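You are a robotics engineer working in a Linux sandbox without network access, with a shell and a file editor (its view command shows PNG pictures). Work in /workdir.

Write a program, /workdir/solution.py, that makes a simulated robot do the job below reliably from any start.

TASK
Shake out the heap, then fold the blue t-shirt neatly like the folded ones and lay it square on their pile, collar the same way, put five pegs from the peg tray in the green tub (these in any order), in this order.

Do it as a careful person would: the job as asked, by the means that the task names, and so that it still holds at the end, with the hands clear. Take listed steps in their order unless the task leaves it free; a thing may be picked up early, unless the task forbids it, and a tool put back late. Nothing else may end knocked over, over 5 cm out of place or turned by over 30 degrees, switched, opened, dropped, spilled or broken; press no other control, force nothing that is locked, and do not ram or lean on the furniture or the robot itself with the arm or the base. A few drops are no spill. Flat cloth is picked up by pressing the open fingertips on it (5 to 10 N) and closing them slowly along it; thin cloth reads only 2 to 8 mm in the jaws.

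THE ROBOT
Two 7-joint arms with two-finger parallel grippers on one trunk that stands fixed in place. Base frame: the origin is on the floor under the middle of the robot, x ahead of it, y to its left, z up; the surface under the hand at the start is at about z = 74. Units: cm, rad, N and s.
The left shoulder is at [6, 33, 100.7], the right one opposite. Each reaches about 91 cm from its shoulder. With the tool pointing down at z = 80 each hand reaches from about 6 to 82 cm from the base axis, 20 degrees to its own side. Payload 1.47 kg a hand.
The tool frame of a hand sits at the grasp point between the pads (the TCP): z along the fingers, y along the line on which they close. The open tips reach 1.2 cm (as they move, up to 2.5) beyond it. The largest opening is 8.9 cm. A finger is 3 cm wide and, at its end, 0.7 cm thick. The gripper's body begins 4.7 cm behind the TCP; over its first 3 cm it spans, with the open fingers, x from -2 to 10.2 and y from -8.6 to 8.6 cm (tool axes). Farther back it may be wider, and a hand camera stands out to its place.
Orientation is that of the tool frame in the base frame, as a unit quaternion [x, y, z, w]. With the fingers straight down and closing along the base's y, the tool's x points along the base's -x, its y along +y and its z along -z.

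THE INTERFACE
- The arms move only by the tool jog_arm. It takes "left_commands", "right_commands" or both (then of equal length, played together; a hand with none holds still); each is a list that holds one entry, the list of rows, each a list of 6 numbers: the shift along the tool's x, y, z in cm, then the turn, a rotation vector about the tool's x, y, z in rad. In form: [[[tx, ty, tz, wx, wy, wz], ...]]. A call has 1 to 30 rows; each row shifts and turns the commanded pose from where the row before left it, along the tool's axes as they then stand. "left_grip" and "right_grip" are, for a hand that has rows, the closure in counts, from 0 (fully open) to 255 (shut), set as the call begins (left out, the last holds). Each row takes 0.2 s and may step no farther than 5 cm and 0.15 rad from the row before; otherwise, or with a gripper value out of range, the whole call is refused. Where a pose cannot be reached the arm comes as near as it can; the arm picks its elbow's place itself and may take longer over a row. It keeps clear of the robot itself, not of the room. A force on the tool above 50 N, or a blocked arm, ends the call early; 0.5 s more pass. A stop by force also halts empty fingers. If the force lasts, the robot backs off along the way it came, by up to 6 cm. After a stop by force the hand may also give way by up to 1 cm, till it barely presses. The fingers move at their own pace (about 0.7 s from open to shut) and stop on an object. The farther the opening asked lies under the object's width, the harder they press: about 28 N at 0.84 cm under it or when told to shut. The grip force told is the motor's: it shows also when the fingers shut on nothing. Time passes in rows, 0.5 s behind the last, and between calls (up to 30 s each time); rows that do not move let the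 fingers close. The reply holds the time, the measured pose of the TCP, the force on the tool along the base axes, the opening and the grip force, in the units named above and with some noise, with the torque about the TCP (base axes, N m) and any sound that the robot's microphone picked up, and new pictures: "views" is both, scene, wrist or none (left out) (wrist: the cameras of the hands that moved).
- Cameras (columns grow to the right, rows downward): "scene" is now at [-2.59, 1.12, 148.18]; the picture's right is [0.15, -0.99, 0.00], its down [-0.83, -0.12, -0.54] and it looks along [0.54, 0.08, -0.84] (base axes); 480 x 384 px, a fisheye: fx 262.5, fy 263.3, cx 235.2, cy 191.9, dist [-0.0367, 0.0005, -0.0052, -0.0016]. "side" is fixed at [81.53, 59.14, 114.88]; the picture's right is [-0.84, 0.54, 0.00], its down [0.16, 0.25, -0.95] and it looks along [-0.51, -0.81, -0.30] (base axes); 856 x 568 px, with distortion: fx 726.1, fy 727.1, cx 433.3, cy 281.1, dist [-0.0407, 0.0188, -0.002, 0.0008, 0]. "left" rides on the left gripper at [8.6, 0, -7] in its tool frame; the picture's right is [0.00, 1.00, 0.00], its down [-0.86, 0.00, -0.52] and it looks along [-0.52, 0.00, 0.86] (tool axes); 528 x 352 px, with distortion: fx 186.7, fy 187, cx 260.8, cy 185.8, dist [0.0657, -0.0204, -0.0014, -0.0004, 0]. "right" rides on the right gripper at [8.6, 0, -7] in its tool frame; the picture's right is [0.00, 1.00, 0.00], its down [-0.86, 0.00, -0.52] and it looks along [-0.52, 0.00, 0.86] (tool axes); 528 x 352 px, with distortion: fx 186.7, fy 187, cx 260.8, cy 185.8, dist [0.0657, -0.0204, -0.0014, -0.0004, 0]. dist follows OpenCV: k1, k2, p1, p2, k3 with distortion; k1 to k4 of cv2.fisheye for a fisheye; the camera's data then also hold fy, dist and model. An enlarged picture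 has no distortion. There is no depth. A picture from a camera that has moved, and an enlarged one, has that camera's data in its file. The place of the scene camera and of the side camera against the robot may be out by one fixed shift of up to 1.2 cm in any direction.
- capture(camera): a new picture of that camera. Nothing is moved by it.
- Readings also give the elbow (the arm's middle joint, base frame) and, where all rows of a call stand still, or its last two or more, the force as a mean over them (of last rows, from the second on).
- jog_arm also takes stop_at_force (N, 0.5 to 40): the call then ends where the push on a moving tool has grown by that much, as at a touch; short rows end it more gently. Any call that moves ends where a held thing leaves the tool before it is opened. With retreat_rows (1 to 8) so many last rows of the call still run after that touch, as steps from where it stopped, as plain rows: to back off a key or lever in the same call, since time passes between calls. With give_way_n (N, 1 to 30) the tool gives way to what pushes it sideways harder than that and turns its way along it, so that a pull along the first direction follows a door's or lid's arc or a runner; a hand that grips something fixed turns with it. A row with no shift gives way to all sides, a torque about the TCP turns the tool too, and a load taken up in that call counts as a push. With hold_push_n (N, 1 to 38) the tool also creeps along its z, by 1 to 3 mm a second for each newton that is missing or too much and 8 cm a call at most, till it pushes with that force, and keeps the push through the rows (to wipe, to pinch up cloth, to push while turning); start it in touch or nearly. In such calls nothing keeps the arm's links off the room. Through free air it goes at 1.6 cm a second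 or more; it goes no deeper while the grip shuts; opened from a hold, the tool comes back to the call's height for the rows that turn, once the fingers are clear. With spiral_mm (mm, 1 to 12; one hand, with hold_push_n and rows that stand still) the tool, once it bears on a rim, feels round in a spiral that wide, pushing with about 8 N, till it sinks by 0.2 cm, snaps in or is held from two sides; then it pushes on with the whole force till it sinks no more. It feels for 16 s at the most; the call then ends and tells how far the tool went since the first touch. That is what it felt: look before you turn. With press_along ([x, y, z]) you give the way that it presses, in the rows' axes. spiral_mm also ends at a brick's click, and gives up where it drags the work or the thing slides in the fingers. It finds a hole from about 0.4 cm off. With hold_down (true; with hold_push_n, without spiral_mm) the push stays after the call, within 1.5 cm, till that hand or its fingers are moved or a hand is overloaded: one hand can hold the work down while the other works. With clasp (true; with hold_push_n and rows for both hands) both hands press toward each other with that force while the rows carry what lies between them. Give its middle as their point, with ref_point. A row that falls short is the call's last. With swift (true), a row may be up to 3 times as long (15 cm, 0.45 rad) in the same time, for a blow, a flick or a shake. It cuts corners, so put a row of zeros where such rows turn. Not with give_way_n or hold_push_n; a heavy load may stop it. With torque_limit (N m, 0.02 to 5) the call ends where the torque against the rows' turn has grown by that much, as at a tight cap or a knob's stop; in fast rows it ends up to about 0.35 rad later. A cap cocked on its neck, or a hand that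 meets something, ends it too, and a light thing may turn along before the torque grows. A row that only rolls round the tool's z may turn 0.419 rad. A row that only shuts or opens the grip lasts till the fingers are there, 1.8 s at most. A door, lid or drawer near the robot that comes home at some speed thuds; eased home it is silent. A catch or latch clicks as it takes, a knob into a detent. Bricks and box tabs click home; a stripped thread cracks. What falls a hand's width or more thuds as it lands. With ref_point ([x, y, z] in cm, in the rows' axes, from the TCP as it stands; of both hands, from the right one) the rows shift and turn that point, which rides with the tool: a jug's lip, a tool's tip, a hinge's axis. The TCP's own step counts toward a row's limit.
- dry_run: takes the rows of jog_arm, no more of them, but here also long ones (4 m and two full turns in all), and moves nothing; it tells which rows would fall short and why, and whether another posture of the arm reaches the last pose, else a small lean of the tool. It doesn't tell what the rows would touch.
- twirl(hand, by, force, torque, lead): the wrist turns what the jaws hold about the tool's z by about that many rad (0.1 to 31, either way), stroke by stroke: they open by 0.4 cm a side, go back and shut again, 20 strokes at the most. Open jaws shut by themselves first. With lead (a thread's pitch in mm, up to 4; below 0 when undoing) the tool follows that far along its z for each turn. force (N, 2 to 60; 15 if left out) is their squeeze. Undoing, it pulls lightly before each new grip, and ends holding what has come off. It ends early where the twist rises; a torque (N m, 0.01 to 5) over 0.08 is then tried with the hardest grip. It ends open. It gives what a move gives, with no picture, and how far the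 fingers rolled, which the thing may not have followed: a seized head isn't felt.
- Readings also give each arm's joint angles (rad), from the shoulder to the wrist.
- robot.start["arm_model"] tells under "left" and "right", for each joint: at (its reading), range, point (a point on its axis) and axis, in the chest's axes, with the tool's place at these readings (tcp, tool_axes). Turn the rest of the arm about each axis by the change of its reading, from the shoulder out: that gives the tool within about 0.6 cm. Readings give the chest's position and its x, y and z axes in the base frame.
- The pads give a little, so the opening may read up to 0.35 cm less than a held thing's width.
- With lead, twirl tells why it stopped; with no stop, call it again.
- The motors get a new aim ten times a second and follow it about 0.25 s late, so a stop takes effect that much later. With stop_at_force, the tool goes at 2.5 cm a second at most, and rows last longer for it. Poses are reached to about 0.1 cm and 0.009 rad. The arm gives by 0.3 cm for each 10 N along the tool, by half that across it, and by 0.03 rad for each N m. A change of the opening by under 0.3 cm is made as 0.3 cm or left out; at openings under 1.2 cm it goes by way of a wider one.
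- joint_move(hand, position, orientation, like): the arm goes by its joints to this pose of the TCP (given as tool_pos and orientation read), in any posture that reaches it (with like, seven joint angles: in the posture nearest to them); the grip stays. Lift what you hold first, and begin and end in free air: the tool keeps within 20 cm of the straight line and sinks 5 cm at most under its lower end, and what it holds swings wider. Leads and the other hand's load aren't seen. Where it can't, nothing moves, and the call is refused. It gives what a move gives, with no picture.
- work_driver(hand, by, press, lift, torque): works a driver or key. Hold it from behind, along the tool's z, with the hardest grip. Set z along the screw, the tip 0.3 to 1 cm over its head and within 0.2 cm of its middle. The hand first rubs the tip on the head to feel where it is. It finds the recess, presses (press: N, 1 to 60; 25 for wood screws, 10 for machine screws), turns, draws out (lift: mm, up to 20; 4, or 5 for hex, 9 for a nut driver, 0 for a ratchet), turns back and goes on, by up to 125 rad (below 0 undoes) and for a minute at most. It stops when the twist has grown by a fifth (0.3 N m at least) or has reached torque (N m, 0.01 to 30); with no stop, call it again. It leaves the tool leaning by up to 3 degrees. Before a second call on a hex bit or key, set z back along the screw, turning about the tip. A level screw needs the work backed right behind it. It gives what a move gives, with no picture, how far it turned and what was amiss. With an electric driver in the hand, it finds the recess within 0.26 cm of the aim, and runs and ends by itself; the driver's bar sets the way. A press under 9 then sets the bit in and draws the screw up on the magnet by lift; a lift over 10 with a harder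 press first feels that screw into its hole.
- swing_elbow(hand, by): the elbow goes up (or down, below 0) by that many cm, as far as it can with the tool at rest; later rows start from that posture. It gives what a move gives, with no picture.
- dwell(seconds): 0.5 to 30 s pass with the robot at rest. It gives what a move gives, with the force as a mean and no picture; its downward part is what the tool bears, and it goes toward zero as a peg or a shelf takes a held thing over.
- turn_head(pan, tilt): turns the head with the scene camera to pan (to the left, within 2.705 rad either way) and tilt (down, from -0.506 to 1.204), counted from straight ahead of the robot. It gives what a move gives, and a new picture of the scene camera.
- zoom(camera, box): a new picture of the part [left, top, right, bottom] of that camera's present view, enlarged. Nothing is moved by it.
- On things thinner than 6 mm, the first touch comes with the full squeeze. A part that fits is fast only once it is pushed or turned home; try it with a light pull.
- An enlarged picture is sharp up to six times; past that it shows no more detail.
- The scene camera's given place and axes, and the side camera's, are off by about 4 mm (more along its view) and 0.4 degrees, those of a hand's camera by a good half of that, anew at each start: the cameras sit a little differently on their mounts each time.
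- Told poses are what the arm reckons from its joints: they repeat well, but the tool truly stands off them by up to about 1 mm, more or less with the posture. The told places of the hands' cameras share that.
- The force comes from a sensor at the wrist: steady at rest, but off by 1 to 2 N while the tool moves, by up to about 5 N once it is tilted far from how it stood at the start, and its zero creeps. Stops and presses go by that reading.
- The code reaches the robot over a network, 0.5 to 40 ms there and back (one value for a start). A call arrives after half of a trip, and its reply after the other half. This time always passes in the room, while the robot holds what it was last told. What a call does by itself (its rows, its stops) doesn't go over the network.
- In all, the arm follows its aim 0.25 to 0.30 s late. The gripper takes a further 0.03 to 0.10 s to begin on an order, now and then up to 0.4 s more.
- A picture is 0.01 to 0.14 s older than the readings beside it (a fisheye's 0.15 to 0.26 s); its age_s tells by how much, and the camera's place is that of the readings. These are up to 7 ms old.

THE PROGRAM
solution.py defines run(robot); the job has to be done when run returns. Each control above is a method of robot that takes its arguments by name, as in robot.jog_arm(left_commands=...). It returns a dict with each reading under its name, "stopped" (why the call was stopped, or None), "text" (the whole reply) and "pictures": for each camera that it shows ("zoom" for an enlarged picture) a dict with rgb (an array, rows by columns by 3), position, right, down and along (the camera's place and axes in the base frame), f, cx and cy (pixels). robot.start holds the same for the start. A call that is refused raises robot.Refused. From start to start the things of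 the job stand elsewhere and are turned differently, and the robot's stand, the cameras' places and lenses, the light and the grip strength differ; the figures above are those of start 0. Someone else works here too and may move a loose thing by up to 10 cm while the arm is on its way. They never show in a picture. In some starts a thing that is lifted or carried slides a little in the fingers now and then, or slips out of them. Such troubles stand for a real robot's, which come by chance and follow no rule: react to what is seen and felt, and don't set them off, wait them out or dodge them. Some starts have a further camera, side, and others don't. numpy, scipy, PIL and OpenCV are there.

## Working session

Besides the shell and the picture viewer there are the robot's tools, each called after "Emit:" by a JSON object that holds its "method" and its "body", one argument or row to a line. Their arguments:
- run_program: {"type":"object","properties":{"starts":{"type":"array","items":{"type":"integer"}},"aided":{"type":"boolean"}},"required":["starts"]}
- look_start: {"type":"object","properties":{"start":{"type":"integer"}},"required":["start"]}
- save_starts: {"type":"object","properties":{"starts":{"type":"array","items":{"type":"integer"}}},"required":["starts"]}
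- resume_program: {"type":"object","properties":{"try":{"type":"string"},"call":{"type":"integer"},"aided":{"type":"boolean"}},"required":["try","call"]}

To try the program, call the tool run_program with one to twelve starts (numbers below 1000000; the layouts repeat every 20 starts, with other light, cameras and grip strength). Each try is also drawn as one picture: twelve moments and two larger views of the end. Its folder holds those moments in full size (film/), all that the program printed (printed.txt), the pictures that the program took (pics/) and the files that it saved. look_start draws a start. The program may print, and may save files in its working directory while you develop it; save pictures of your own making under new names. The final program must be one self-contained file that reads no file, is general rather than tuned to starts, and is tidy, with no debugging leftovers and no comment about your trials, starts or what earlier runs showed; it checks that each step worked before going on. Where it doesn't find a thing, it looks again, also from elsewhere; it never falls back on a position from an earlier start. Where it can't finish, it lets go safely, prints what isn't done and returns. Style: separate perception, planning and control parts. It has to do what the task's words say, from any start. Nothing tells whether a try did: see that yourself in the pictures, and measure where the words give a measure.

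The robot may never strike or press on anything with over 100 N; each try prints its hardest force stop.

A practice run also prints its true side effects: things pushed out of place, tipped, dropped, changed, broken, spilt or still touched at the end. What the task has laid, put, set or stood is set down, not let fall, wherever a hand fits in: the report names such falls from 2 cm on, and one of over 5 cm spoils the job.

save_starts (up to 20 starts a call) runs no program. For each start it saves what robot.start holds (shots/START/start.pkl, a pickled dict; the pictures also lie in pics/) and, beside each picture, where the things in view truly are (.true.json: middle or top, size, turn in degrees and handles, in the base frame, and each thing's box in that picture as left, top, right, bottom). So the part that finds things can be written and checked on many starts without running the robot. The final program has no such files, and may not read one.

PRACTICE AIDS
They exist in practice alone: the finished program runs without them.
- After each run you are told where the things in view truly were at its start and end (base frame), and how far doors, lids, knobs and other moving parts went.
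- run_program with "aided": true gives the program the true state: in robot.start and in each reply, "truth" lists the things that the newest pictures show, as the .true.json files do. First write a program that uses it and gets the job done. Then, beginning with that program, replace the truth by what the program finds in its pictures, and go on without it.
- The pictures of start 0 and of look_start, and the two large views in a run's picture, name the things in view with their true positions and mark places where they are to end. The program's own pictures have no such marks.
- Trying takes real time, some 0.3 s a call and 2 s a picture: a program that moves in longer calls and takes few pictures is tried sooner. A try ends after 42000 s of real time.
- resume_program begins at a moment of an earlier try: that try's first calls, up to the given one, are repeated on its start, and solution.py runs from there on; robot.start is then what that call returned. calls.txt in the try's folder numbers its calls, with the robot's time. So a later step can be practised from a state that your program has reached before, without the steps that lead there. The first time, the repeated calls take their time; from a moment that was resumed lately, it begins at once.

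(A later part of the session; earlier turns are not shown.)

View /workdir/tmp/all0.png

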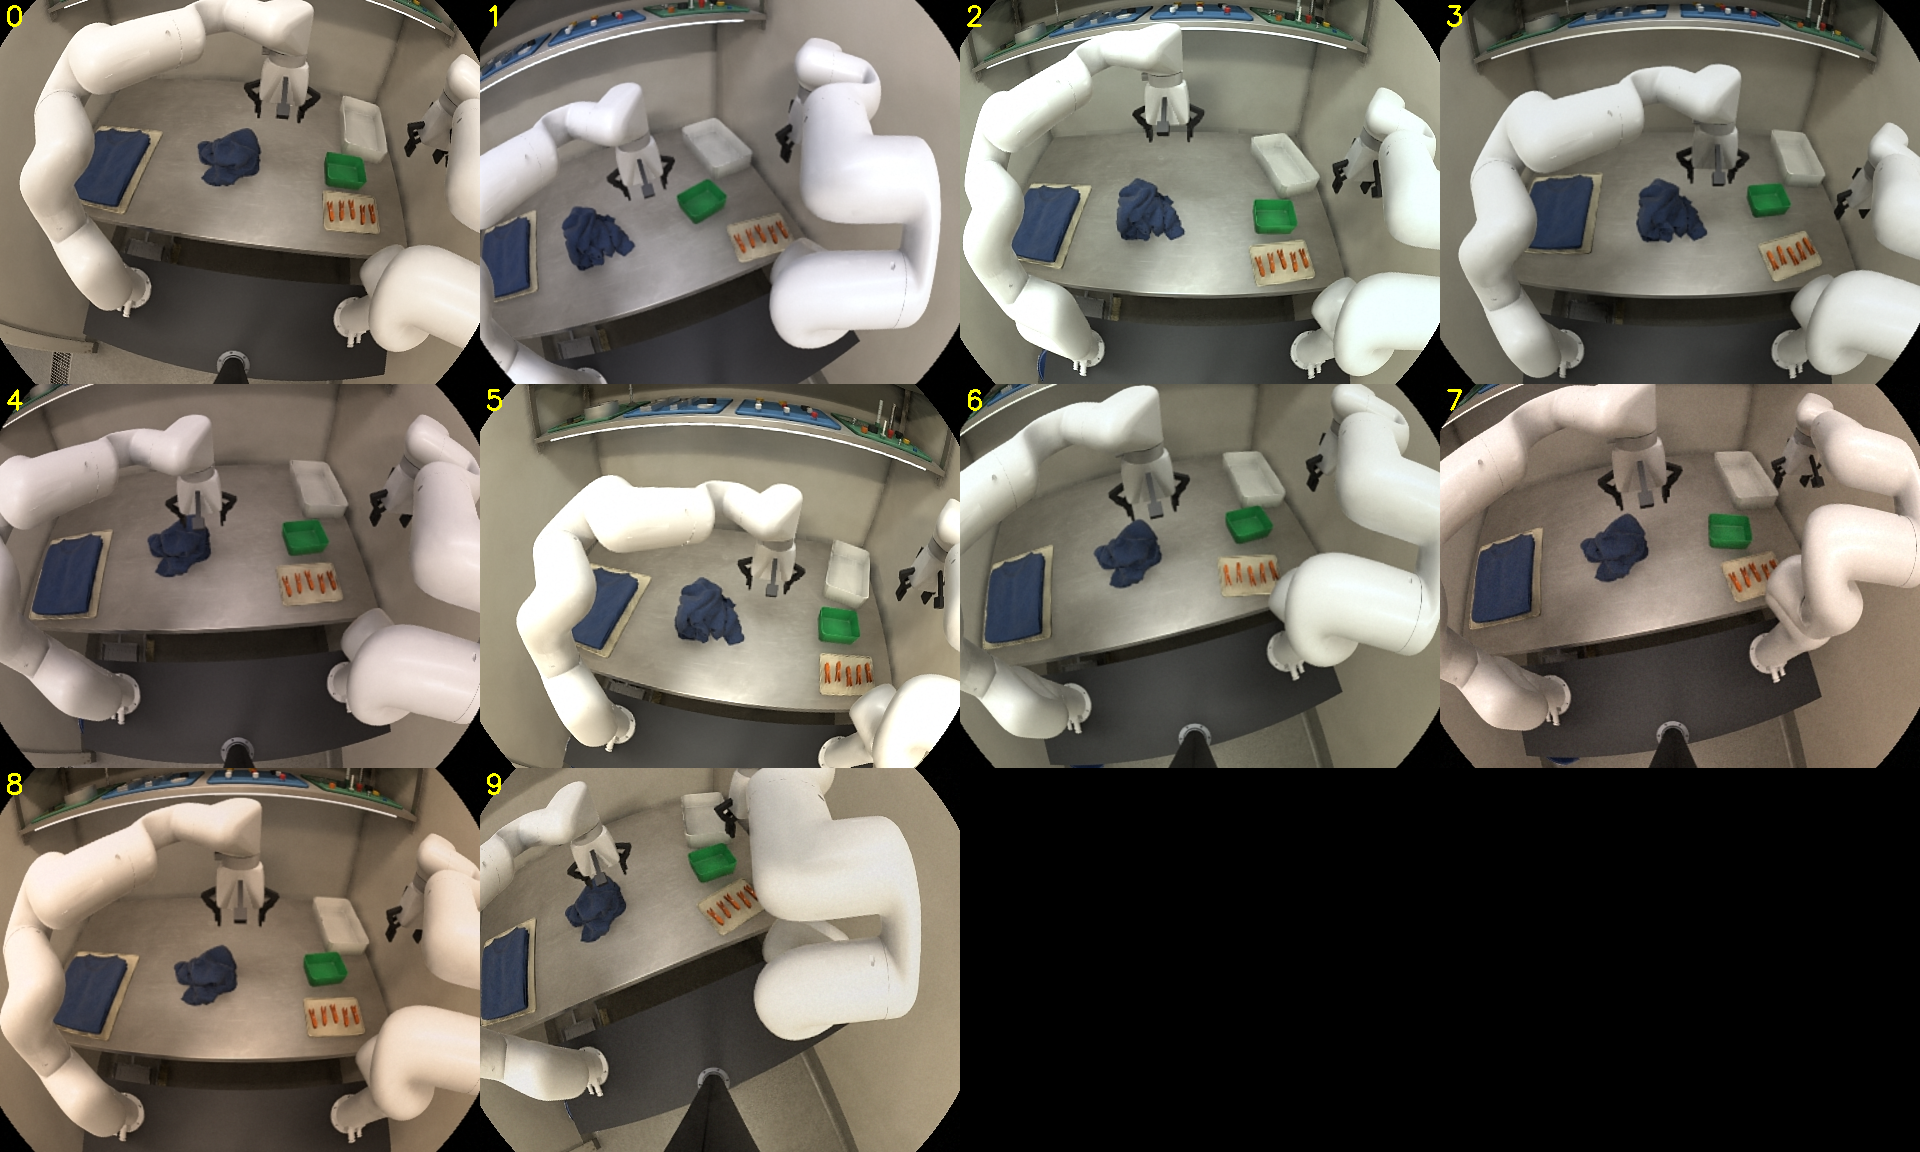

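View /workdir/tmp/all1.png

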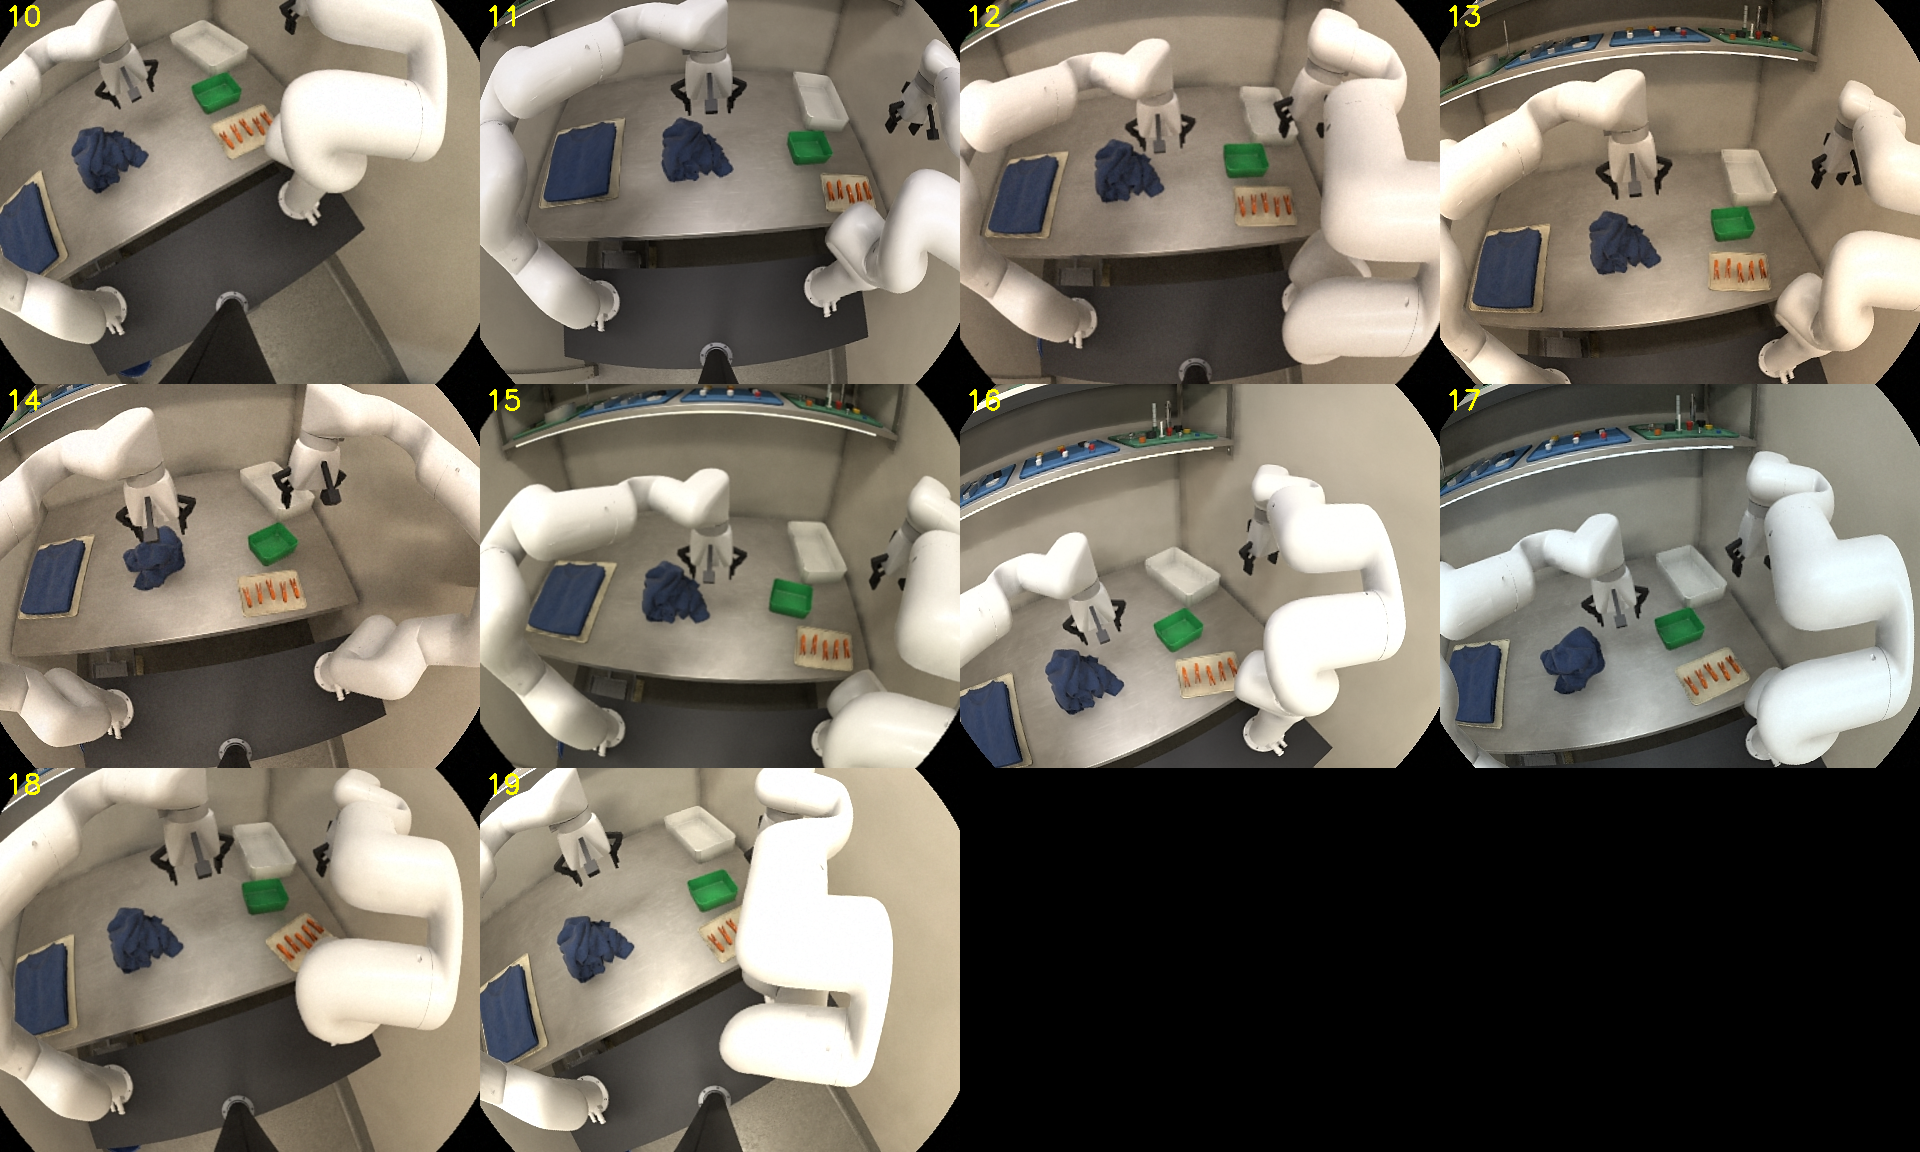

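```bash
cd /workdir; python3 -c "
import json,glob,pickle
for s in range(20):
    seen={}
    for c in ['scene','left','right','side']:
        try: d=json.load(open(f'shots/{s}/pics/000_{c}.true.json'))
        except: continue
        for t in d['things']:
            t.pop('box',None)
            seen[(t['name'],str(t.get('centre',t.get('top'))))]=t
    print('---',s)
    for k,t in seen.items():
        if t['name'] not in('peg','tub'): print('  ',{a:b for a,b in t.items() if a not in ('corners','tilt')})
    print('   pegs',[(t['centre'][:2],t['yaw'],t['size']) for t in seen.values() if t['name']=='peg'][:7])
"
```

```text
--- 0
   {'name': 'blue t-shirt', 'centre': [56.3, 10.1, 78.4], 'top_z': 88.4, 'own_corners': [[65.8, 11.0, 74.5], [55.3, 8.3, 74.2], [64.3, 22.8, 75.1], [63.3, 4.2, 74.1]], 'lies_open': 0.12, 'neck': [45.4, 13.3, 74.5]}
   {'name': 'peg tray', 'centre': [41.4, -33.0, 74.6], 'size': [21.0, 15.0, 1.2], 'yaw': -89.0, 'foot_top_z': [74.0, 75.2]}
   {'name': 'green tub', 'centre': [56.5, -30.6, 77.0], 'size': [15.0, 12.0, 6.0], 'yaw': -90.0, 'foot_top_z': [74.0, 80.0]}
   pegs [([40.6, -37.0], -94.0, [1.7, 7.2, 1.6]), ([40.5, -25.0], -84.0, [1.7, 7.2, 1.6]), ([42.2, -33.0], -86.0, [1.7, 7.2, 1.6]), ([41.3, -29.0], -93.0, [1.7, 7.2, 1.6]), ([41.4, -41.0], -87.0, [1.7, 7.2, 1.6])]
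--- 1
   {'name': 'blue t-shirt', 'centre': [54.7, 19.7, 78.4], 'top_z': 88.4, 'own_corners': [[45.2, 18.8, 74.5], [55.7, 21.5, 74.2], [46.7, 7.0, 75.1], [47.7, 25.7, 74.1]], 'lies_open': 0.12, 'neck': [65.6, 16.5, 74.5]}
   {'name': 'green tub', 'centre': [55.8, -22.6, 77.0], 'size': [15.0, 12.0, 6.0], 'yaw': -76.0, 'foot_top_z': [74.0, 80.0]}
   {'name': 'peg tray', 'centre': [35.3, -36.1, 74.6], 'size': [21.0, 15.0, 1.2], 'yaw': -97.0, 'foot_top_z': [74.0, 75.2]}
   pegs [([35.5, -28.1], -92.0, [1.7, 7.2, 1.6]), ([34.3, -44.0], -95.0, [1.7, 7.2, 1.6]), ([36.1, -36.2], -94.0, [1.7, 7.2, 1.6]), ([34.0, -40.0], -102.0, [1.7, 7.2, 1.6]), ([35.8, -32.1], -101.0, [1.7, 7.2, 1.6])]
--- 2
   {'name': 'blue t-shirt', 'centre': [54.7, 19.7, 78.4], 'top_z': 88.4, 'own_corners': [[45.2, 18.8, 74.5], [55.7, 21.5, 74.2], [46.7, 7.0, 75.1], [47.7, 25.6, 74.1]], 'lies_open': 0.12, 'neck': [65.6, 16.5, 74.5]}
   {'name': 'peg tray', 'centre': [36.9, -27.6, 74.6], 'size': [21.0, 15.0, 1.2], 'yaw': -85.0, 'foot_top_z': [74.0, 75.2]}
   {'name': 'green tub', 'centre': [53.8, -26.7, 77.0], 'size': [15.0, 12.0, 6.0], 'yaw': -91.0, 'foot_top_z': [74.0, 80.0]}
   pegs [([37.7, -27.6], -82.0, [1.7, 7.2, 1.6]), ([35.4, -19.7], -80.0, [1.7, 7.2, 1.6]), ([37.6, -35.6], -83.0, [1.7, 7.2, 1.6]), ([36.6, -23.7], -89.0, [1.7, 7.2, 1.6]), ([36.5, -31.7], -90.0, [1.7, 7.2, 1.6])]
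--- 3
   {'name': 'blue t-shirt', 'centre': [54.7, 4.7, 78.4], 'top_z': 88.4, 'own_corners': [[45.2, 3.8, 74.5], [55.7, 6.5, 74.2], [46.7, -8.0, 75.1], [47.7, 10.6, 74.1]], 'lies_open': 0.12, 'neck': [65.6, 1.5, 74.5]}
   {'name': 'peg tray', 'centre': [38.6, -38.9, 74.6], 'size': [21.0, 15.0, 1.2], 'yaw': 103.0, 'foot_top_z': [74.0, 75.2]}
   {'name': 'green tub', 'centre': [61.2, -34.2, 77.0], 'size': [15.0, 12.0, 6.0], 'yaw': -84.0, 'foot_top_z': [74.0, 80.0]}
   pegs [([38.4, -34.8], 98.0, [1.7, 7.2, 1.6]), ([39.5, -42.8], 99.0, [1.7, 7.2, 1.6]), ([41.2, -46.5], 108.0, [1.7, 7.2, 1.6]), ([37.8, -39.1], 106.0, [1.7, 7.2, 1.6]), ([36.7, -31.1], 105.0, [1.7, 7.2, 1.6])]
--- 4
   {'name': 'blue t-shirt', 'centre': [56.3, 15.2, 78.4], 'top_z': 88.4, 'own_corners': [[65.8, 16.1, 74.5], [55.3, 13.3, 74.2], [64.3, 27.8, 75.1], [63.3, 9.2, 74.1]], 'lies_open': 0.12, 'neck': [45.4, 18.3, 74.5]}
   {'name': 'peg tray', 'centre': [40.0, -26.9, 74.6], 'size': [21.0, 15.0, 1.2], 'yaw': -88.0, 'foot_top_z': [74.0, 75.2]}
   {'name': 'green tub', 'centre': [57.5, -28.2, 77.0], 'size': [15.0, 12.0, 6.0], 'yaw': -84.0, 'foot_top_z': [74.0, 80.0]}
   pegs [([40.8, -26.9], -85.0, [1.7, 7.2, 1.6]), ([39.9, -22.9], -92.0, [1.7, 7.2, 1.6]), ([40.3, -34.9], -86.0, [1.7, 7.2, 1.6]), ([39.3, -31.0], -93.0, [1.7, 7.2, 1.6]), ([39.0, -19.0], -83.0, [1.7, 7.2, 1.6])]
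--- 5
   {'name': 'blue t-shirt', 'centre': [49.7, 14.7, 78.4], 'top_z': 88.4, 'own_corners': [[40.2, 13.8, 74.5], [50.7, 16.5, 74.2], [41.7, 2.0, 75.1], [42.7, 20.6, 74.1]], 'lies_open': 0.12, 'neck': [60.6, 11.5, 74.5]}
   {'name': 'peg tray', 'centre': [33.8, -36.7, 74.6], 'size': [21.0, 15.0, 1.2], 'yaw': 89.0, 'foot_top_z': [74.0, 75.2]}
   {'name': 'green tub', 'centre': [51.7, -33.4, 77.0], 'size': [15.0, 12.0, 6.0], 'yaw': -92.0, 'foot_top_z': [74.0, 80.0]}
   pegs [([33.9, -28.7], 91.0, [1.7, 7.2, 1.6]), ([34.5, -44.7], 94.0, [1.7, 7.2, 1.6]), ([33.7, -40.7], 85.0, [1.7, 7.2, 1.6]), ([33.0, -36.7], 92.0, [1.7, 7.2, 1.6]), ([34.6, -32.7], 84.0, [1.7, 7.2, 1.6])]
--- 6
   {'name': 'blue t-shirt', 'centre': [51.3, 5.2, 78.4], 'top_z': 88.4, 'own_corners': [[60.8, 6.1, 74.5], [50.3, 3.3, 74.2], [59.3, 17.8, 75.1], [58.3, -0.8, 74.1]], 'lies_open': 0.12, 'neck': [40.4, 8.3, 74.5]}
   {'name': 'peg tray', 'centre': [33.8, -31.2, 74.6], 'size': [21.0, 15.0, 1.2], 'yaw': 78.0, 'foot_top_z': [74.0, 75.2]}
   {'name': 'green tub', 'centre': [52.6, -37.7, 77.0], 'size': [15.0, 12.0, 6.0], 'yaw': -86.0, 'foot_top_z': [74.0, 80.0]}
   pegs [([33.0, -31.1], 81.0, [1.7, 7.2, 1.6]), ([32.9, -39.2], 83.0, [1.7, 7.2, 1.6]), ([33.0, -35.1], 74.0, [1.7, 7.2, 1.6]), ([35.4, -23.4], 80.0, [1.7, 7.2, 1.6]), ([35.4, -27.5], 73.0, [1.7, 7.2, 1.6])]
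--- 7
   {'name': 'blue t-shirt', 'centre': [51.3, 5.2, 78.4], 'top_z': 88.4, 'own_corners': [[60.8, 6.1, 74.5], [50.3, 3.3, 74.2], [59.3, 17.8, 75.1], [58.3, -0.8, 74.1]], 'lies_open': 0.12, 'neck': [40.4, 8.3, 74.5]}
   {'name': 'green tub', 'centre': [49.8, -33.6, 77.0], 'size': [15.0, 12.0, 6.0], 'yaw': -105.0, 'foot_top_z': [74.0, 80.0]}
   {'name': 'peg tray', 'centre': [32.2, -37.8, 74.6], 'size': [21.0, 15.0, 1.2], 'yaw': -86.0, 'foot_top_z': [74.0, 75.2]}
   {'name': 'laundry basket', 'centre': [77.0, -50.5, 78.0], 'size': [19.0, 32.0, 8.0], 'yaw': -92.0, 'foot_top_z': [74.0, 82.0]}
   pegs [([32.7, -45.8], -84.0, [1.7, 7.2, 1.6]), ([31.6, -41.8], -91.0, [1.7, 7.2, 1.6]), ([30.9, -29.9], -81.0, [1.7, 7.2, 1.6]), ([33.0, -37.7], -83.0, [1.7, 7.2, 1.6]), ([31.9, -33.8], -90.0, [1.7, 7.2, 1.6])]
--- 8
   {'name': 'blue t-shirt', 'centre': [56.3, 10.2, 78.4], 'top_z': 88.4, 'own_corners': [[65.8, 11.1, 74.5], [55.3, 8.3, 74.2], [64.3, 22.8, 75.1], [63.3, 4.2, 74.1]], 'lies_open': 0.12, 'neck': [45.4, 13.3, 74.5]}
   {'name': 'peg tray', 'centre': [40.3, -33.0, 74.6], 'size': [21.0, 15.0, 1.2], 'yaw': -91.0, 'foot_top_z': [74.0, 75.2]}
   {'name': 'green tub', 'centre': [59.4, -32.5, 77.0], 'size': [15.0, 12.0, 6.0], 'yaw': -83.0, 'foot_top_z': [74.0, 80.0]}
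   pegs [([41.1, -33.0], -88.0, [1.7, 7.2, 1.6]), ([40.4, -29.0], -95.0, [1.7, 7.2, 1.6]), ([39.7, -25.0], -86.0, [1.7, 7.2, 1.6]), ([40.2, -41.0], -89.0, [1.7, 7.2, 1.6]), ([39.5, -37.0], -96.0, [1.7, 7.2, 1.6])]
--- 9
   {'name': 'blue t-shirt', 'centre': [56.3, 15.2, 78.4], 'top_z': 88.4, 'own_corners': [[65.8, 16.1, 74.5], [55.3, 13.3, 74.2], [64.3, 27.8, 75.1], [63.3, 9.2, 74.1]], 'lies_open': 0.12, 'neck': [45.4, 18.3, 74.5]}
   {'name': 'peg tray', 'centre': [38.2, -28.5, 74.6], 'size': [21.0, 15.0, 1.2], 'yaw': -78.0, 'foot_top_z': [74.0, 75.2]}
   {'name': 'green tub', 'centre': [56.7, -28.6, 77.0], 'size': [15.0, 12.0, 6.0], 'yaw': -89.0, 'foot_top_z': [74.0, 80.0]}
   pegs [([39.9, -36.3], -76.0, [1.7, 7.2, 1.6]), ([39.0, -28.3], -75.0, [1.7, 7.2, 1.6]), ([37.4, -24.6], -82.0, [1.7, 7.2, 1.6]), ([38.2, -32.6], -83.0, [1.7, 7.2, 1.6]), ([35.8, -20.8], -73.0, [1.7, 7.2, 1.6])]
--- 10
   {'name': 'blue t-shirt', 'centre': [49.7, 14.7, 78.4], 'top_z': 88.4, 'own_corners': [[40.2, 13.8, 74.5], [50.7, 16.5, 74.2], [41.7, 2.0, 75.1], [42.7, 20.6, 74.1]], 'lies_open': 0.12, 'neck': [60.6, 11.5, 74.5]}
   {'name': 'green tub', 'centre': [52.4, -30.8, 77.0], 'size': [15.0, 12.0, 6.0], 'yaw': -91.0, 'foot_top_z': [74.0, 80.0]}
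   {'name': 'peg tray', 'centre': [34.4, -32.5, 74.6], 'size': [21.0, 15.0, 1.2], 'yaw': -92.0, 'foot_top_z': [74.0, 75.2]}
   pegs [([34.1, -40.5], -90.0, [1.7, 7.2, 1.6]), ([35.2, -32.5], -89.0, [1.7, 7.2, 1.6]), ([33.4, -36.5], -97.0, [1.7, 7.2, 1.6]), ([34.6, -28.5], -96.0, [1.7, 7.2, 1.6]), ([33.9, -24.5], -87.0, [1.7, 7.2, 1.6])]
--- 11
   {'name': 'blue t-shirt', 'centre': [54.7, 4.7, 78.4], 'top_z': 88.4, 'own_corners': [[45.2, 3.8, 74.5], [55.7, 6.5, 74.2], [46.7, -8.0, 75.1], [47.7, 10.7, 74.1]], 'lies_open': 0.12, 'neck': [65.6, 1.5, 74.5]}
   {'name': 'peg tray', 'centre': [36.7, -50.8, 74.6], 'size': [21.0, 15.0, 1.2], 'yaw': 84.0, 'foot_top_z': [74.0, 75.2]}
   {'name': 'green tub', 'centre': [55.1, -38.9, 77.0], 'size': [15.0, 12.0, 6.0], 'yaw': -87.0, 'foot_top_z': [74.0, 80.0]}
   pegs [([36.7, -58.8], 89.0, [1.7, 7.2, 1.6]), ([37.9, -46.9], 79.0, [1.7, 7.2, 1.6]), ([36.3, -54.8], 80.0, [1.7, 7.2, 1.6]), ([35.9, -50.7], 87.0, [1.7, 7.2, 1.6]), ([37.5, -42.8], 86.0, [1.7, 7.2, 1.6])]
--- 12
   {'name': 'blue t-shirt', 'centre': [54.7, 19.7, 78.4], 'top_z': 88.4, 'own_corners': [[45.2, 18.8, 74.5], [55.7, 21.5, 74.2], [46.7, 7.0, 75.1], [47.7, 25.7, 74.1]], 'lies_open': 0.12, 'neck': [65.6, 16.5, 74.5]}
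   {'name': 'peg tray', 'centre': [39.1, -27.9, 74.6], 'size': [21.0, 15.0, 1.2], 'yaw': -96.0, 'foot_top_z': [74.0, 75.2]}
   {'name': 'green tub', 'centre': [56.6, -24.1, 77.0], 'size': [15.0, 12.0, 6.0], 'yaw': -91.0, 'foot_top_z': [74.0, 80.0]}
   pegs [([37.8, -31.8], -101.0, [1.7, 7.2, 1.6]), ([38.2, -35.9], -94.0, [1.7, 7.2, 1.6]), ([39.9, -28.0], -93.0, [1.7, 7.2, 1.6]), ([39.5, -24.0], -100.0, [1.7, 7.2, 1.6]), ([39.1, -19.9], -91.0, [1.7, 7.2, 1.6])]
--- 13
   {'name': 'blue t-shirt', 'centre': [54.7, 9.7, 78.4], 'top_z': 88.4, 'own_corners': [[45.2, 8.8, 74.5], [55.7, 11.5, 74.2], [46.7, -3.0, 75.1], [47.7, 15.7, 74.1]], 'lies_open': 0.12, 'neck': [65.6, 6.5, 74.5]}
   {'name': 'peg tray', 'centre': [38.9, -30.1, 74.6], 'size': [21.0, 15.0, 1.2], 'yaw': 75.0, 'foot_top_z': [74.0, 75.2]}
   {'name': 'green tub', 'centre': [57.7, -32.7, 77.0], 'size': [15.0, 12.0, 6.0], 'yaw': -94.0, 'foot_top_z': [74.0, 80.0]}
   pegs [([40.9, -22.3], 77.0, [1.7, 7.2, 1.6]), ([38.1, -29.9], 78.0, [1.7, 7.2, 1.6]), ([37.7, -38.0], 80.0, [1.7, 7.2, 1.6]), ([37.9, -34.0], 71.0, [1.7, 7.2, 1.6]), ([40.7, -26.4], 70.0, [1.7, 7.2, 1.6])]
--- 14
   {'name': 'blue t-shirt', 'centre': [56.3, 15.2, 78.4], 'top_z': 88.4, 'own_corners': [[65.8, 16.1, 74.5], [55.3, 13.3, 74.2], [64.3, 27.8, 75.1], [63.3, 9.2, 74.1]], 'lies_open': 0.12, 'neck': [45.4, 18.3, 74.5]}
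   {'name': 'peg tray', 'centre': [36.2, -21.1, 74.6], 'size': [21.0, 15.0, 1.2], 'yaw': -93.0, 'foot_top_z': [74.0, 75.2]}
   {'name': 'green tub', 'centre': [53.9, -26.2, 77.0], 'size': [15.0, 12.0, 6.0], 'yaw': -70.0, 'foot_top_z': [74.0, 80.0]}
   pegs [([35.3, -25.1], -98.0, [1.7, 7.2, 1.6]), ([36.4, -17.1], -97.0, [1.7, 7.2, 1.6]), ([37.0, -21.1], -90.0, [1.7, 7.2, 1.6]), ([35.8, -13.1], -88.0, [1.7, 7.2, 1.6]), ([35.9, -29.1], -91.0, [1.7, 7.2, 1.6])]
--- 15
   {'name': 'blue t-shirt', 'centre': [54.7, 19.7, 78.4], 'top_z': 88.4, 'own_corners': [[45.2, 18.8, 74.5], [55.7, 21.5, 74.2], [46.7, 7.0, 75.1], [47.7, 25.7, 74.1]], 'lies_open': 0.12, 'neck': [65.6, 16.5, 74.5]}
   {'name': 'peg tray', 'centre': [36.8, -34.1, 74.6], 'size': [21.0, 15.0, 1.2], 'yaw': 80.0, 'foot_top_z': [74.0, 75.2]}
   {'name': 'green tub', 'centre': [55.6, -23.3, 77.0], 'size': [15.0, 12.0, 6.0], 'yaw': -104.0, 'foot_top_z': [74.0, 80.0]}
   pegs [([36.2, -42.1], 85.0, [1.7, 7.2, 1.6]), ([36.0, -33.9], 83.0, [1.7, 7.2, 1.6]), ([38.2, -26.2], 82.0, [1.7, 7.2, 1.6]), ([38.3, -30.3], 75.0, [1.7, 7.2, 1.6]), ([36.1, -38.0], 76.0, [1.7, 7.2, 1.6])]
--- 16
   {'name': 'blue t-shirt', 'centre': [49.7, 9.7, 78.4], 'top_z': 88.4, 'own_corners': [[40.2, 8.8, 74.5], [50.7, 11.5, 74.2], [41.7, -3.0, 75.1], [42.7, 15.6, 74.1]], 'lies_open': 0.12, 'neck': [60.6, 6.5, 74.5]}
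   {'name': 'green tub', 'centre': [52.9, -31.2, 77.0], 'size': [15.0, 12.0, 6.0], 'yaw': -84.0, 'foot_top_z': [74.0, 80.0]}
   {'name': 'peg tray', 'centre': [32.8, -31.3, 74.6], 'size': [21.0, 15.0, 1.2], 'yaw': 68.0, 'foot_top_z': [74.0, 75.2]}
   pegs [([35.8, -23.8], 70.0, [1.7, 7.2, 1.6]), ([31.3, -35.0], 64.0, [1.7, 7.2, 1.6]), ([32.1, -31.0], 71.0, [1.7, 7.2, 1.6]), ([30.6, -39.0], 73.0, [1.7, 7.2, 1.6]), ([35.0, -27.9], 63.0, [1.7, 7.2, 1.6])]
--- 17
   {'name': 'blue t-shirt', 'centre': [51.3, 15.1, 78.4], 'top_z': 88.4, 'own_corners': [[60.8, 16.0, 74.5], [50.3, 13.3, 74.2], [59.3, 27.8, 75.1], [58.3, 9.2, 74.1]], 'lies_open': 0.12, 'neck': [40.4, 18.3, 74.5]}
   {'name': 'green tub', 'centre': [54.0, -22.9, 77.0], 'size': [15.0, 12.0, 6.0], 'yaw': -84.0, 'foot_top_z': [74.0, 80.0]}
   {'name': 'peg tray', 'centre': [33.9, -27.3, 74.6], 'size': [21.0, 15.0, 1.2], 'yaw': -84.0, 'foot_top_z': [74.0, 75.2]}
   pegs [([34.7, -27.2], -81.0, [1.7, 7.2, 1.6]), ([32.3, -19.4], -79.0, [1.7, 7.2, 1.6]), ([34.7, -35.2], -82.0, [1.7, 7.2, 1.6]), ([33.5, -31.3], -89.0, [1.7, 7.2, 1.6]), ([33.5, -23.3], -88.0, [1.7, 7.2, 1.6])]
--- 18
   {'name': 'blue t-shirt', 'centre': [49.7, 14.7, 78.4], 'top_z': 88.4, 'own_corners': [[40.2, 13.8, 74.5], [50.7, 16.5, 74.2], [41.7, 2.0, 75.1], [42.7, 20.6, 74.1]], 'lies_open': 0.12, 'neck': [60.6, 11.5, 74.5]}
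   {'name': 'peg tray', 'centre': [32.9, -38.1, 74.6], 'size': [21.0, 15.0, 1.2], 'yaw': 110.0, 'foot_top_z': [74.0, 75.2]}
   {'name': 'green tub', 'centre': [53.0, -32.7, 77.0], 'size': [15.0, 12.0, 6.0], 'yaw': -97.0, 'foot_top_z': [74.0, 80.0]}
   pegs [([30.2, -30.6], 112.0, [1.7, 7.2, 1.6]), ([32.3, -34.1], 105.0, [1.7, 7.2, 1.6]), ([32.1, -38.4], 113.0, [1.7, 7.2, 1.6]), ([34.2, -41.9], 106.0, [1.7, 7.2, 1.6]), ([36.3, -45.4], 115.0, [1.7, 7.2, 1.6])]
--- 19
   {'name': 'blue t-shirt', 'centre': [49.7, 14.7, 78.4], 'top_z': 88.4, 'own_corners': [[40.2, 13.8, 74.5], [50.7, 16.5, 74.2], [41.7, 2.0, 75.1], [42.7, 20.6, 74.1]], 'lies_open': 0.12, 'neck': [60.6, 11.5, 74.5]}
   {'name': 'peg tray', 'centre': [31.9, -31.7, 74.6], 'size': [21.0, 15.0, 1.2], 'yaw': -87.0, 'foot_top_z': [74.0, 75.2]}
   {'name': 'green tub', 'centre': [48.8, -32.5, 77.0], 'size': [15.0, 12.0, 6.0], 'yaw': -94.0, 'foot_top_z': [74.0, 80.0]}
   pegs [([31.3, -35.7], -92.0, [1.7, 7.2, 1.6]), ([32.7, -31.7], -84.0, [1.7, 7.2, 1.6]), ([32.3, -39.7], -85.0, [1.7, 7.2, 1.6]), ([31.7, -27.7], -91.0, [1.7, 7.2, 1.6]), ([30.7, -23.8], -82.0, [1.7, 7.2, 1.6])]
```

```bash
cd /workdir; mkdir -p dev; cat > dev/base0.py <<'EOF'
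import numpy as np, cv2, pickle, time
from scipy.spatial.transform import Rotation as Rot

def down(yaw=0.0, pitch=0.0, roll=0.0):
    R0 = np.array([[-1.,0,0],[0,1,0],[0,0,-1]])
    return Rot.from_euler('z', yaw).as_matrix() @ Rot.from_euler('y', pitch).as_matrix() @ Rot.from_euler('x', roll).as_matrix() @ R0

class Arms:
    def __init__(s, robot):
        s.r = robot; s.last = robot.start
    def pose(s, h):
        return np.array(s.last[h+'_tool_pos'], float), Rot.from_quat(s.last[h+'_orientation']).as_matrix()
    def rows(s, h, path):
        p, R = s.pose(h); out = []
        for q, Q in path:
            out.append(list(map(float, np.r_[R.T @ (q-p), Rot.from_matrix(R.T @ Q).as_rotvec()])))
            p, R = q, Q
        return out
    def move(s, step=4.5, turn=0.14, grip=None, **kw):
        tg = {h: kw.pop(h) for h in ('left','right') if h in kw}
        n = 1; paths = {}
        for h, (q, Q) in tg.items():
            p, R = s.pose(h)
            if Q is None: Q = R
            n = max(n, int(np.ceil(np.linalg.norm(np.array(q)-p)/step)), int(np.ceil(Rot.from_matrix(R.T@Q).magnitude()/turn)))
        for h, (q, Q) in tg.items():
            p, R = s.pose(h)
            if Q is None: Q = R
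            w = Rot.from_matrix(R.T@Q).as_rotvec()
            paths[h] = [(p+(np.array(q)-p)*(i+1)/n, R@Rot.from_rotvec(w*(i+1)/n).as_matrix()) for i in range(n)]
        for i in range(0, n, 30):
            a = {h+'_commands': [s.rows(h, paths[h][i:i+30])] for h in tg}
            if grip is not None:
                for h in tg: a[h+'_grip'] = int(grip)
            s.last = s.r.jog_arm(**a, **kw)
            if s.last['stopped']:
                print('stopped', s.last['stopped']); break
        return s.last
EOF
cat dev/base0.py > solution.py; cat >> solution.py <<'EOF'

def run(robot):
    A = Arms(robot)
    t=time.time()
    print([m for m in dir(robot) if not m.startswith('_')])
    r = A.move(left=([45,55,112], down(0)), right=([40,-25,112], down(0)), views='both')
    print(r['text']); print(r.keys()); print(r.get('truth'))
    r = robot.turn_head(pan=0.2, tilt=0.85)
    r = robot.zoom(camera='scene', box=[120,100,360,292])
    print({k:v for k,v in r['pictures']['zoom'].items() if k!='rgb'}, r['pictures']['zoom']['rgb'].shape)
    r = A.move(left=([55,60,97], down(0,0.3)), views='wrist')
    print(r['text'])
    r = robot.zoom(camera='left', box=[132,40,396,216])
    print({k:v for k,v in r['pictures']['zoom'].items() if k!='rgb'}, r['pictures']['zoom']['rgb'].shape)
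    r = robot.turn_head(pan=0.0, tilt=0.1)
    r = robot.turn_head(pan=1.1, tilt=0.4)
    r = robot.turn_head(pan=-1.1, tilt=0.4)
    d = robot.dry_run(left_commands=[[[-40,0,0,0,0,0],[0,0,-60,0,0,0]]])
    print(d)
    print(time.time()-t)
EOF
```

```text
(no output)
```

Emit:
{"method": "run_program", "body": {
  "starts": [0],
  "aided": true
}}

```text
start 0: the program ran to its end; ended at 13 s after 9 calls; force stops 0; side effects: none; picture: runs/003_start0/film.png
truly, at the start (base frame, cm): blue t-shirt middle [56.3, 10.1, 78.4], its own corners (two of the hem, then the upper outer ends) [[65.8, 11.0, 74.5], [55.3, 8.3, 74.2], [64.3, 22.8, 75.1], [63.3, 4.2, 74.1]], the middle of its top edge [45.4, 13.3, 74.5], 12% lying open; peg middle [40.6, -37.0, 75.3], turned -94.0 degrees; tub top [56.5, -30.6, 74.4], turned -90.0 degrees; peg middle [40.5, -25.0, 75.3], turned -84.0 degrees; peg middle [42.2, -33.0, 75.3], turned -86.0 degrees; peg middle [41.3, -29.0, 75.3], turned -93.0 degrees; peg middle [41.4, -41.0, 75.3], turned -87.0 degrees; peg tray middle [41.4, -33.0, 74.6], turned -89.0 degrees; green tub middle [56.5, -30.6, 77.0], turned -90.0 degrees
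truly, at the end (base frame, cm): blue t-shirt middle [56.3, 10.1, 78.4], its own corners (two of the hem, then the upper outer ends) [[65.8, 11.0, 74.5], [55.3, 8.3, 74.2], [64.3, 22.8, 75.1], [63.3, 4.2, 74.1]], the middle of its top edge [45.4, 13.3, 74.5], 12% lying open; peg middle [40.6, -37.0, 75.3], turned -94.0 degrees; tub top [56.5, -30.6, 74.4], turned -90.0 degrees; peg middle [40.5, -25.0, 75.3], turned -84.0 degrees; peg middle [42.2, -33.0, 75.3], turned -86.0 degrees; peg middle [41.3, -29.0, 75.3], turned -93.0 degrees; peg middle [41.4, -41.0, 75.3], turned -87.0 degrees; folded t-shirt middle [49.2, 58.9, 77.4], turned -93.0 degrees; folded t-shirt middle [50.5, 58.7, 75.4], turned -94.0 degrees; linen tray middle [49.6, 59.0, 74.6], turned -93.0 degrees; peg tray middle [41.4, -33.0, 74.6], turned -89.0 degrees; green tub middle [56.5, -30.6, 77.0], turned -90.0 degrees
-0.03, -0.01, 100.72]
chest axes: [[1.0, -0.0001, 0.0002], [0.0001, 1.0, 0.0001], [-0.0002, -0.0001, 1.0]]
head pan, tilt: [0.201, 0.852]
{'position': array([ 48.95,  59.9 , 106.23]), 'right': array([-0.0024,  1.    ,  0.    ]), 'down': array([0.9701, 0.0023, 0.2425]), 'along': array([ 2.425e-01,  7.000e-04, -9.701e-01]), 'f': 383.6, 'cx': 257.6, 'cy': 290.6, 'age_s': 0.045} (354, 528, 3)
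{'stopped': None, 'text': 'left hand would fall short: row 1, 2 (row 1: joint 7 at its end (1 is at the shoulder); short by 38.6 cm and 0.0 rad; no clear posture reaches the last pose from here)', 'left hand would fall short': 'row 1, 2 (row 1: joint 7 at its end (1 is at the shoulder); short by 38.6 cm and 0.0 rad; no clear posture reaches the last pose from here)', 'truth': [{'name': 'blue t-shirt', 'centre': [56.3, 10.1, 78.4], 'corners': [[45.4, 17.3, 75.0], [50.0, 2.6, 80.1], [65.4, 3.0, 74.3], [62.8, 24.7, 74.7]], 'top_z': 88.4, 'own_corners': [[65.8, 11.0, 74.5], [55.3, 8.3, 74.2], [64.3, 22.8, 75.1], [63.3, 4.2, 74.1]], 'lies_open': 0.12, 'neck': [45.4, 13.3, 74.5]}, {'name': 'peg', 'centre': [40.6, -37.0, 75.3], 'size': [1.7, 7.2, 1.6], 'yaw': -94.0, 'tilt': 0, 'foot_top_z': [74.5, 76.1]}, {'name': 'tub', 'top': [56.5, -30.6, 74.4], 'size': [13.4, 10.4], 'yaw': -90.0}, {'name': 'peg', 'centre': [40.5, -25.0, 75.3], 'size': [1.7, 7.2, 1.6], 'yaw': -84.0, 'tilt': 0, 'foot_top_z': [74.5, 76.1]}, {'name': 'peg', 'centre': [42.2, -33.0, 75.3], 'size': [1.7, 7.2, 1.6], 'yaw': -86.0, 'tilt': 0, 'foot_top_z': [74.5, 76.1]}, {'name': 'peg', 'centre': [41.3, -29.0, 75.3], 'size': [1.7, 7.2, 1.6], 'yaw': -93.0, 'tilt': 0, 'foot_top_z': [74.5, 76.1]}, {'name': 'peg', 'centre': [41.4, -41.0, 75.3], 'size': [1.7, 7.2, 1.6], 'yaw': -87.0, 'tilt': 0, 'foot_top_z': [74.5, 76.1]}, {'name': 'folded t-shirt', 'centre': [49.2, 58.9, 77.4], 'size': [28.6, 37.2, 2.0], 'yaw': -93.0, 'tilt': 0, 'foot_top_z': [76.5, 78.4]}, {'name': 'folded t-shirt', 'centre': [50.5, 58.7, 75.4], 'size': [28.6, 37.2, 2.0], 'yaw': -94.0, 'tilt': 0, 'foot_top_z': [74.1, 76.7]}, {'name': 'linen tray', 'centre': [49.6, 59.0, 74.6], 'size': [34.0, 39.0, 1.2], 'yaw': -93.0, 'tilt': 0, 'foot_top_z': [74.0, 75.2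]}, {'name': 'peg tray', 'centre': [41.4, -33.0, 74.6], 'size': [21.0, 15.0, 1.2], 'yaw': -89.0, 'tilt': 0, 'foot_top_z': [74.0, 75.2]}, {'name': 'green tub', 'centre': [56.5, -30.6, 77.0], 'size': [15.0, 12.0, 6.0], 'yaw': -90.0, 'tilt': 0, 'foot_top_z': [74.0, 80.0]}], 'pictures': {}}
15.046074867248535
```

```bash
cd /workdir; ls runs runs/*
```

```text
runs:
002_start1
003_start0

runs/002_start1:
pics

runs/003_start0:
calls.txt
film
film.png
pics
printed.txt
solution.py
```

```bash
cd /workdir/runs/003_start0; cat calls.txt | cut -c1-200; ls pics film; head -c 2500 printed.txt
```

```text
1 4.0 s jog_arm
2 5.1 s turn_head
3 5.2 s zoom
4 6.8 s jog_arm
5 6.8 s zoom
6 8.3 s turn_head
7 10.1 s turn_head
8 12.6 s turn_head
9 12.7 s dry_run
film:
00_0s.png
01_4s.png
02_4s.png
03_5s.png
04_5s.png
05_8s.png
06_8s.png
07_10s.png
08_10s.png
09_13s.png
10_13s.png
11_13s.png

pics:
000_left.json
000_left.png
000_right.json
000_right.png
000_scene.json
000_scene.png
000_side.json
000_side.png
001_left.json
001_left.png
001_right.json
001_right.png
001_scene.json
001_scene.png
002_scene.json
002_scene.png
003_zoom.json
003_zoom.png
004_left.json
004_left.png
005_zoom.json
005_zoom.png
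006_scene.json
006_scene.png
007_scene.json
007_scene.png
008_scene.json
008_scene.png
['Refused', 'start']
clock: 4.0
left_tool_pos: [45.02, 54.95, 112.08]
left_orientation: [0.0, 1.0, 0.0, 0.0]
left_force: [0.1, 0.0, -0.1]
left_wrist_torque: [0.0, 0.02, 0.0]
left_opening: 8.87
left_grasp_force: 0.1
left_joint angles: [1.297, -0.796, -1.145, 1.641, -0.735, 1.819, -3.06]
left_elbow: [5.29, 53.0, 122.78]
right_tool_pos: [39.97, -25.04, 112.07]
right_orientation: [-0.001, 1.0, 0.0, 0.001]
right_force: [0.4, 0.1, -0.2]
right_wrist_torque: [0.0, 0.05, 0.0]
right_opening: 8.87
right_grasp_force: 0.0
right_joint angles: [-0.984, -0.717, 0.771, 1.976, 0.482, 1.707, 2.861]
right_elbow: [-0.0, -17.29, 125.31]
left joints allow a turn about the tool's z of: [0.175, -6.283]
right joints allow a turn about the tool's z of: [1.047, -6.283]
chest position: [-0.01, 0.01, 100.72]
chest axes: [[1.0, 0.0, 0.0], [0.0, 1.0, 0.0], [0.0, 0.0, 1.0]]
head pan, tilt: [0.147, 0.998]
dict_keys(['stopped', 'text', 'clock', 'left_tool_pos', 'left_orientation', 'left_force', 'left_wrist_torque', 'left_opening', 'left_grasp_force', 'left_joint angles', 'left_elbow', 'right_tool_pos', 'right_orientation', 'right_force', 'right_wrist_torque', 'right_opening', 'right_grasp_force', 'right_joint angles', 'right_elbow', "left joints allow a turn about the tool's z of", "right joints allow a turn about the tool's z of", 'chest position', 'chest axes', 'head pan, tilt', 'truth', 'pictures'])
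[{'name': 'blue t-shirt', 'centre': [56.3, 10.1, 78.4], 'corners': [[45.4, 17.3, 75.0], [50.0, 2.6, 80.1], [65.4, 3.0, 74.3], [62.8, 24.7, 74.7]], 'top_z': 88.4, 'own_corners': [[65.8, 11.0, 74.5], [55.3, 8.3, 74.2], [64.3, 22.8, 75.1], [63.3, 4.2, 74.1]], 'lies_open': 0.12, 'neck': [45.4, 13.3, 74.5]}, {'name': 'peg', 'centre': [40.6, -37.0, 75.3], 'size': [1.7, 7.2, 1.6], 'yaw': -94.0, 'tilt': 0, 'foot_top_z': [74.5, 76.1]}, {'name': 'tub', 'top': [56.5, -30.6, 74.4], 'size': [13.4, 10.4], 'yaw': -90.0}, {'name': 'peg', 'centre': [40.5, -25.0, 75.3], 'size': [1.7, 7.2, 1.6], 'yaw': -84.0, 'tilt': 0, 'foot_top_z': [74.5, 76.1]}, {'name': 'peg', 'centre': [42.2, -33.0, 75.3], 'size': [1.7, 7.2, 1.6], 'yaw': -86.0, 'tilt': 0, 'foot_top_z': [74.5, 76.1]}, {'name': 'peg', 'centre': [41.3, -29.0, 75.3], 'size': [1.7, 7.2, 1.6], 'yaw': -93.0, 'tilt': 0, 'foot_top_z': [74.5, 76.1]}, {'name': 'peg', 'centre': [41.4, -41.0, 75.3], 'size': [1.7, 7.2, 1.6], 'yaw': -87.0, 'tilt': 0, 'foot_top_z': [74.5, 76.1]}, {'name': 'folded t-shirt', 'centre': [49.2, 58.9, 77.4], 'size': [28.6, 37.2, 2.0], 'yaw': -9
```

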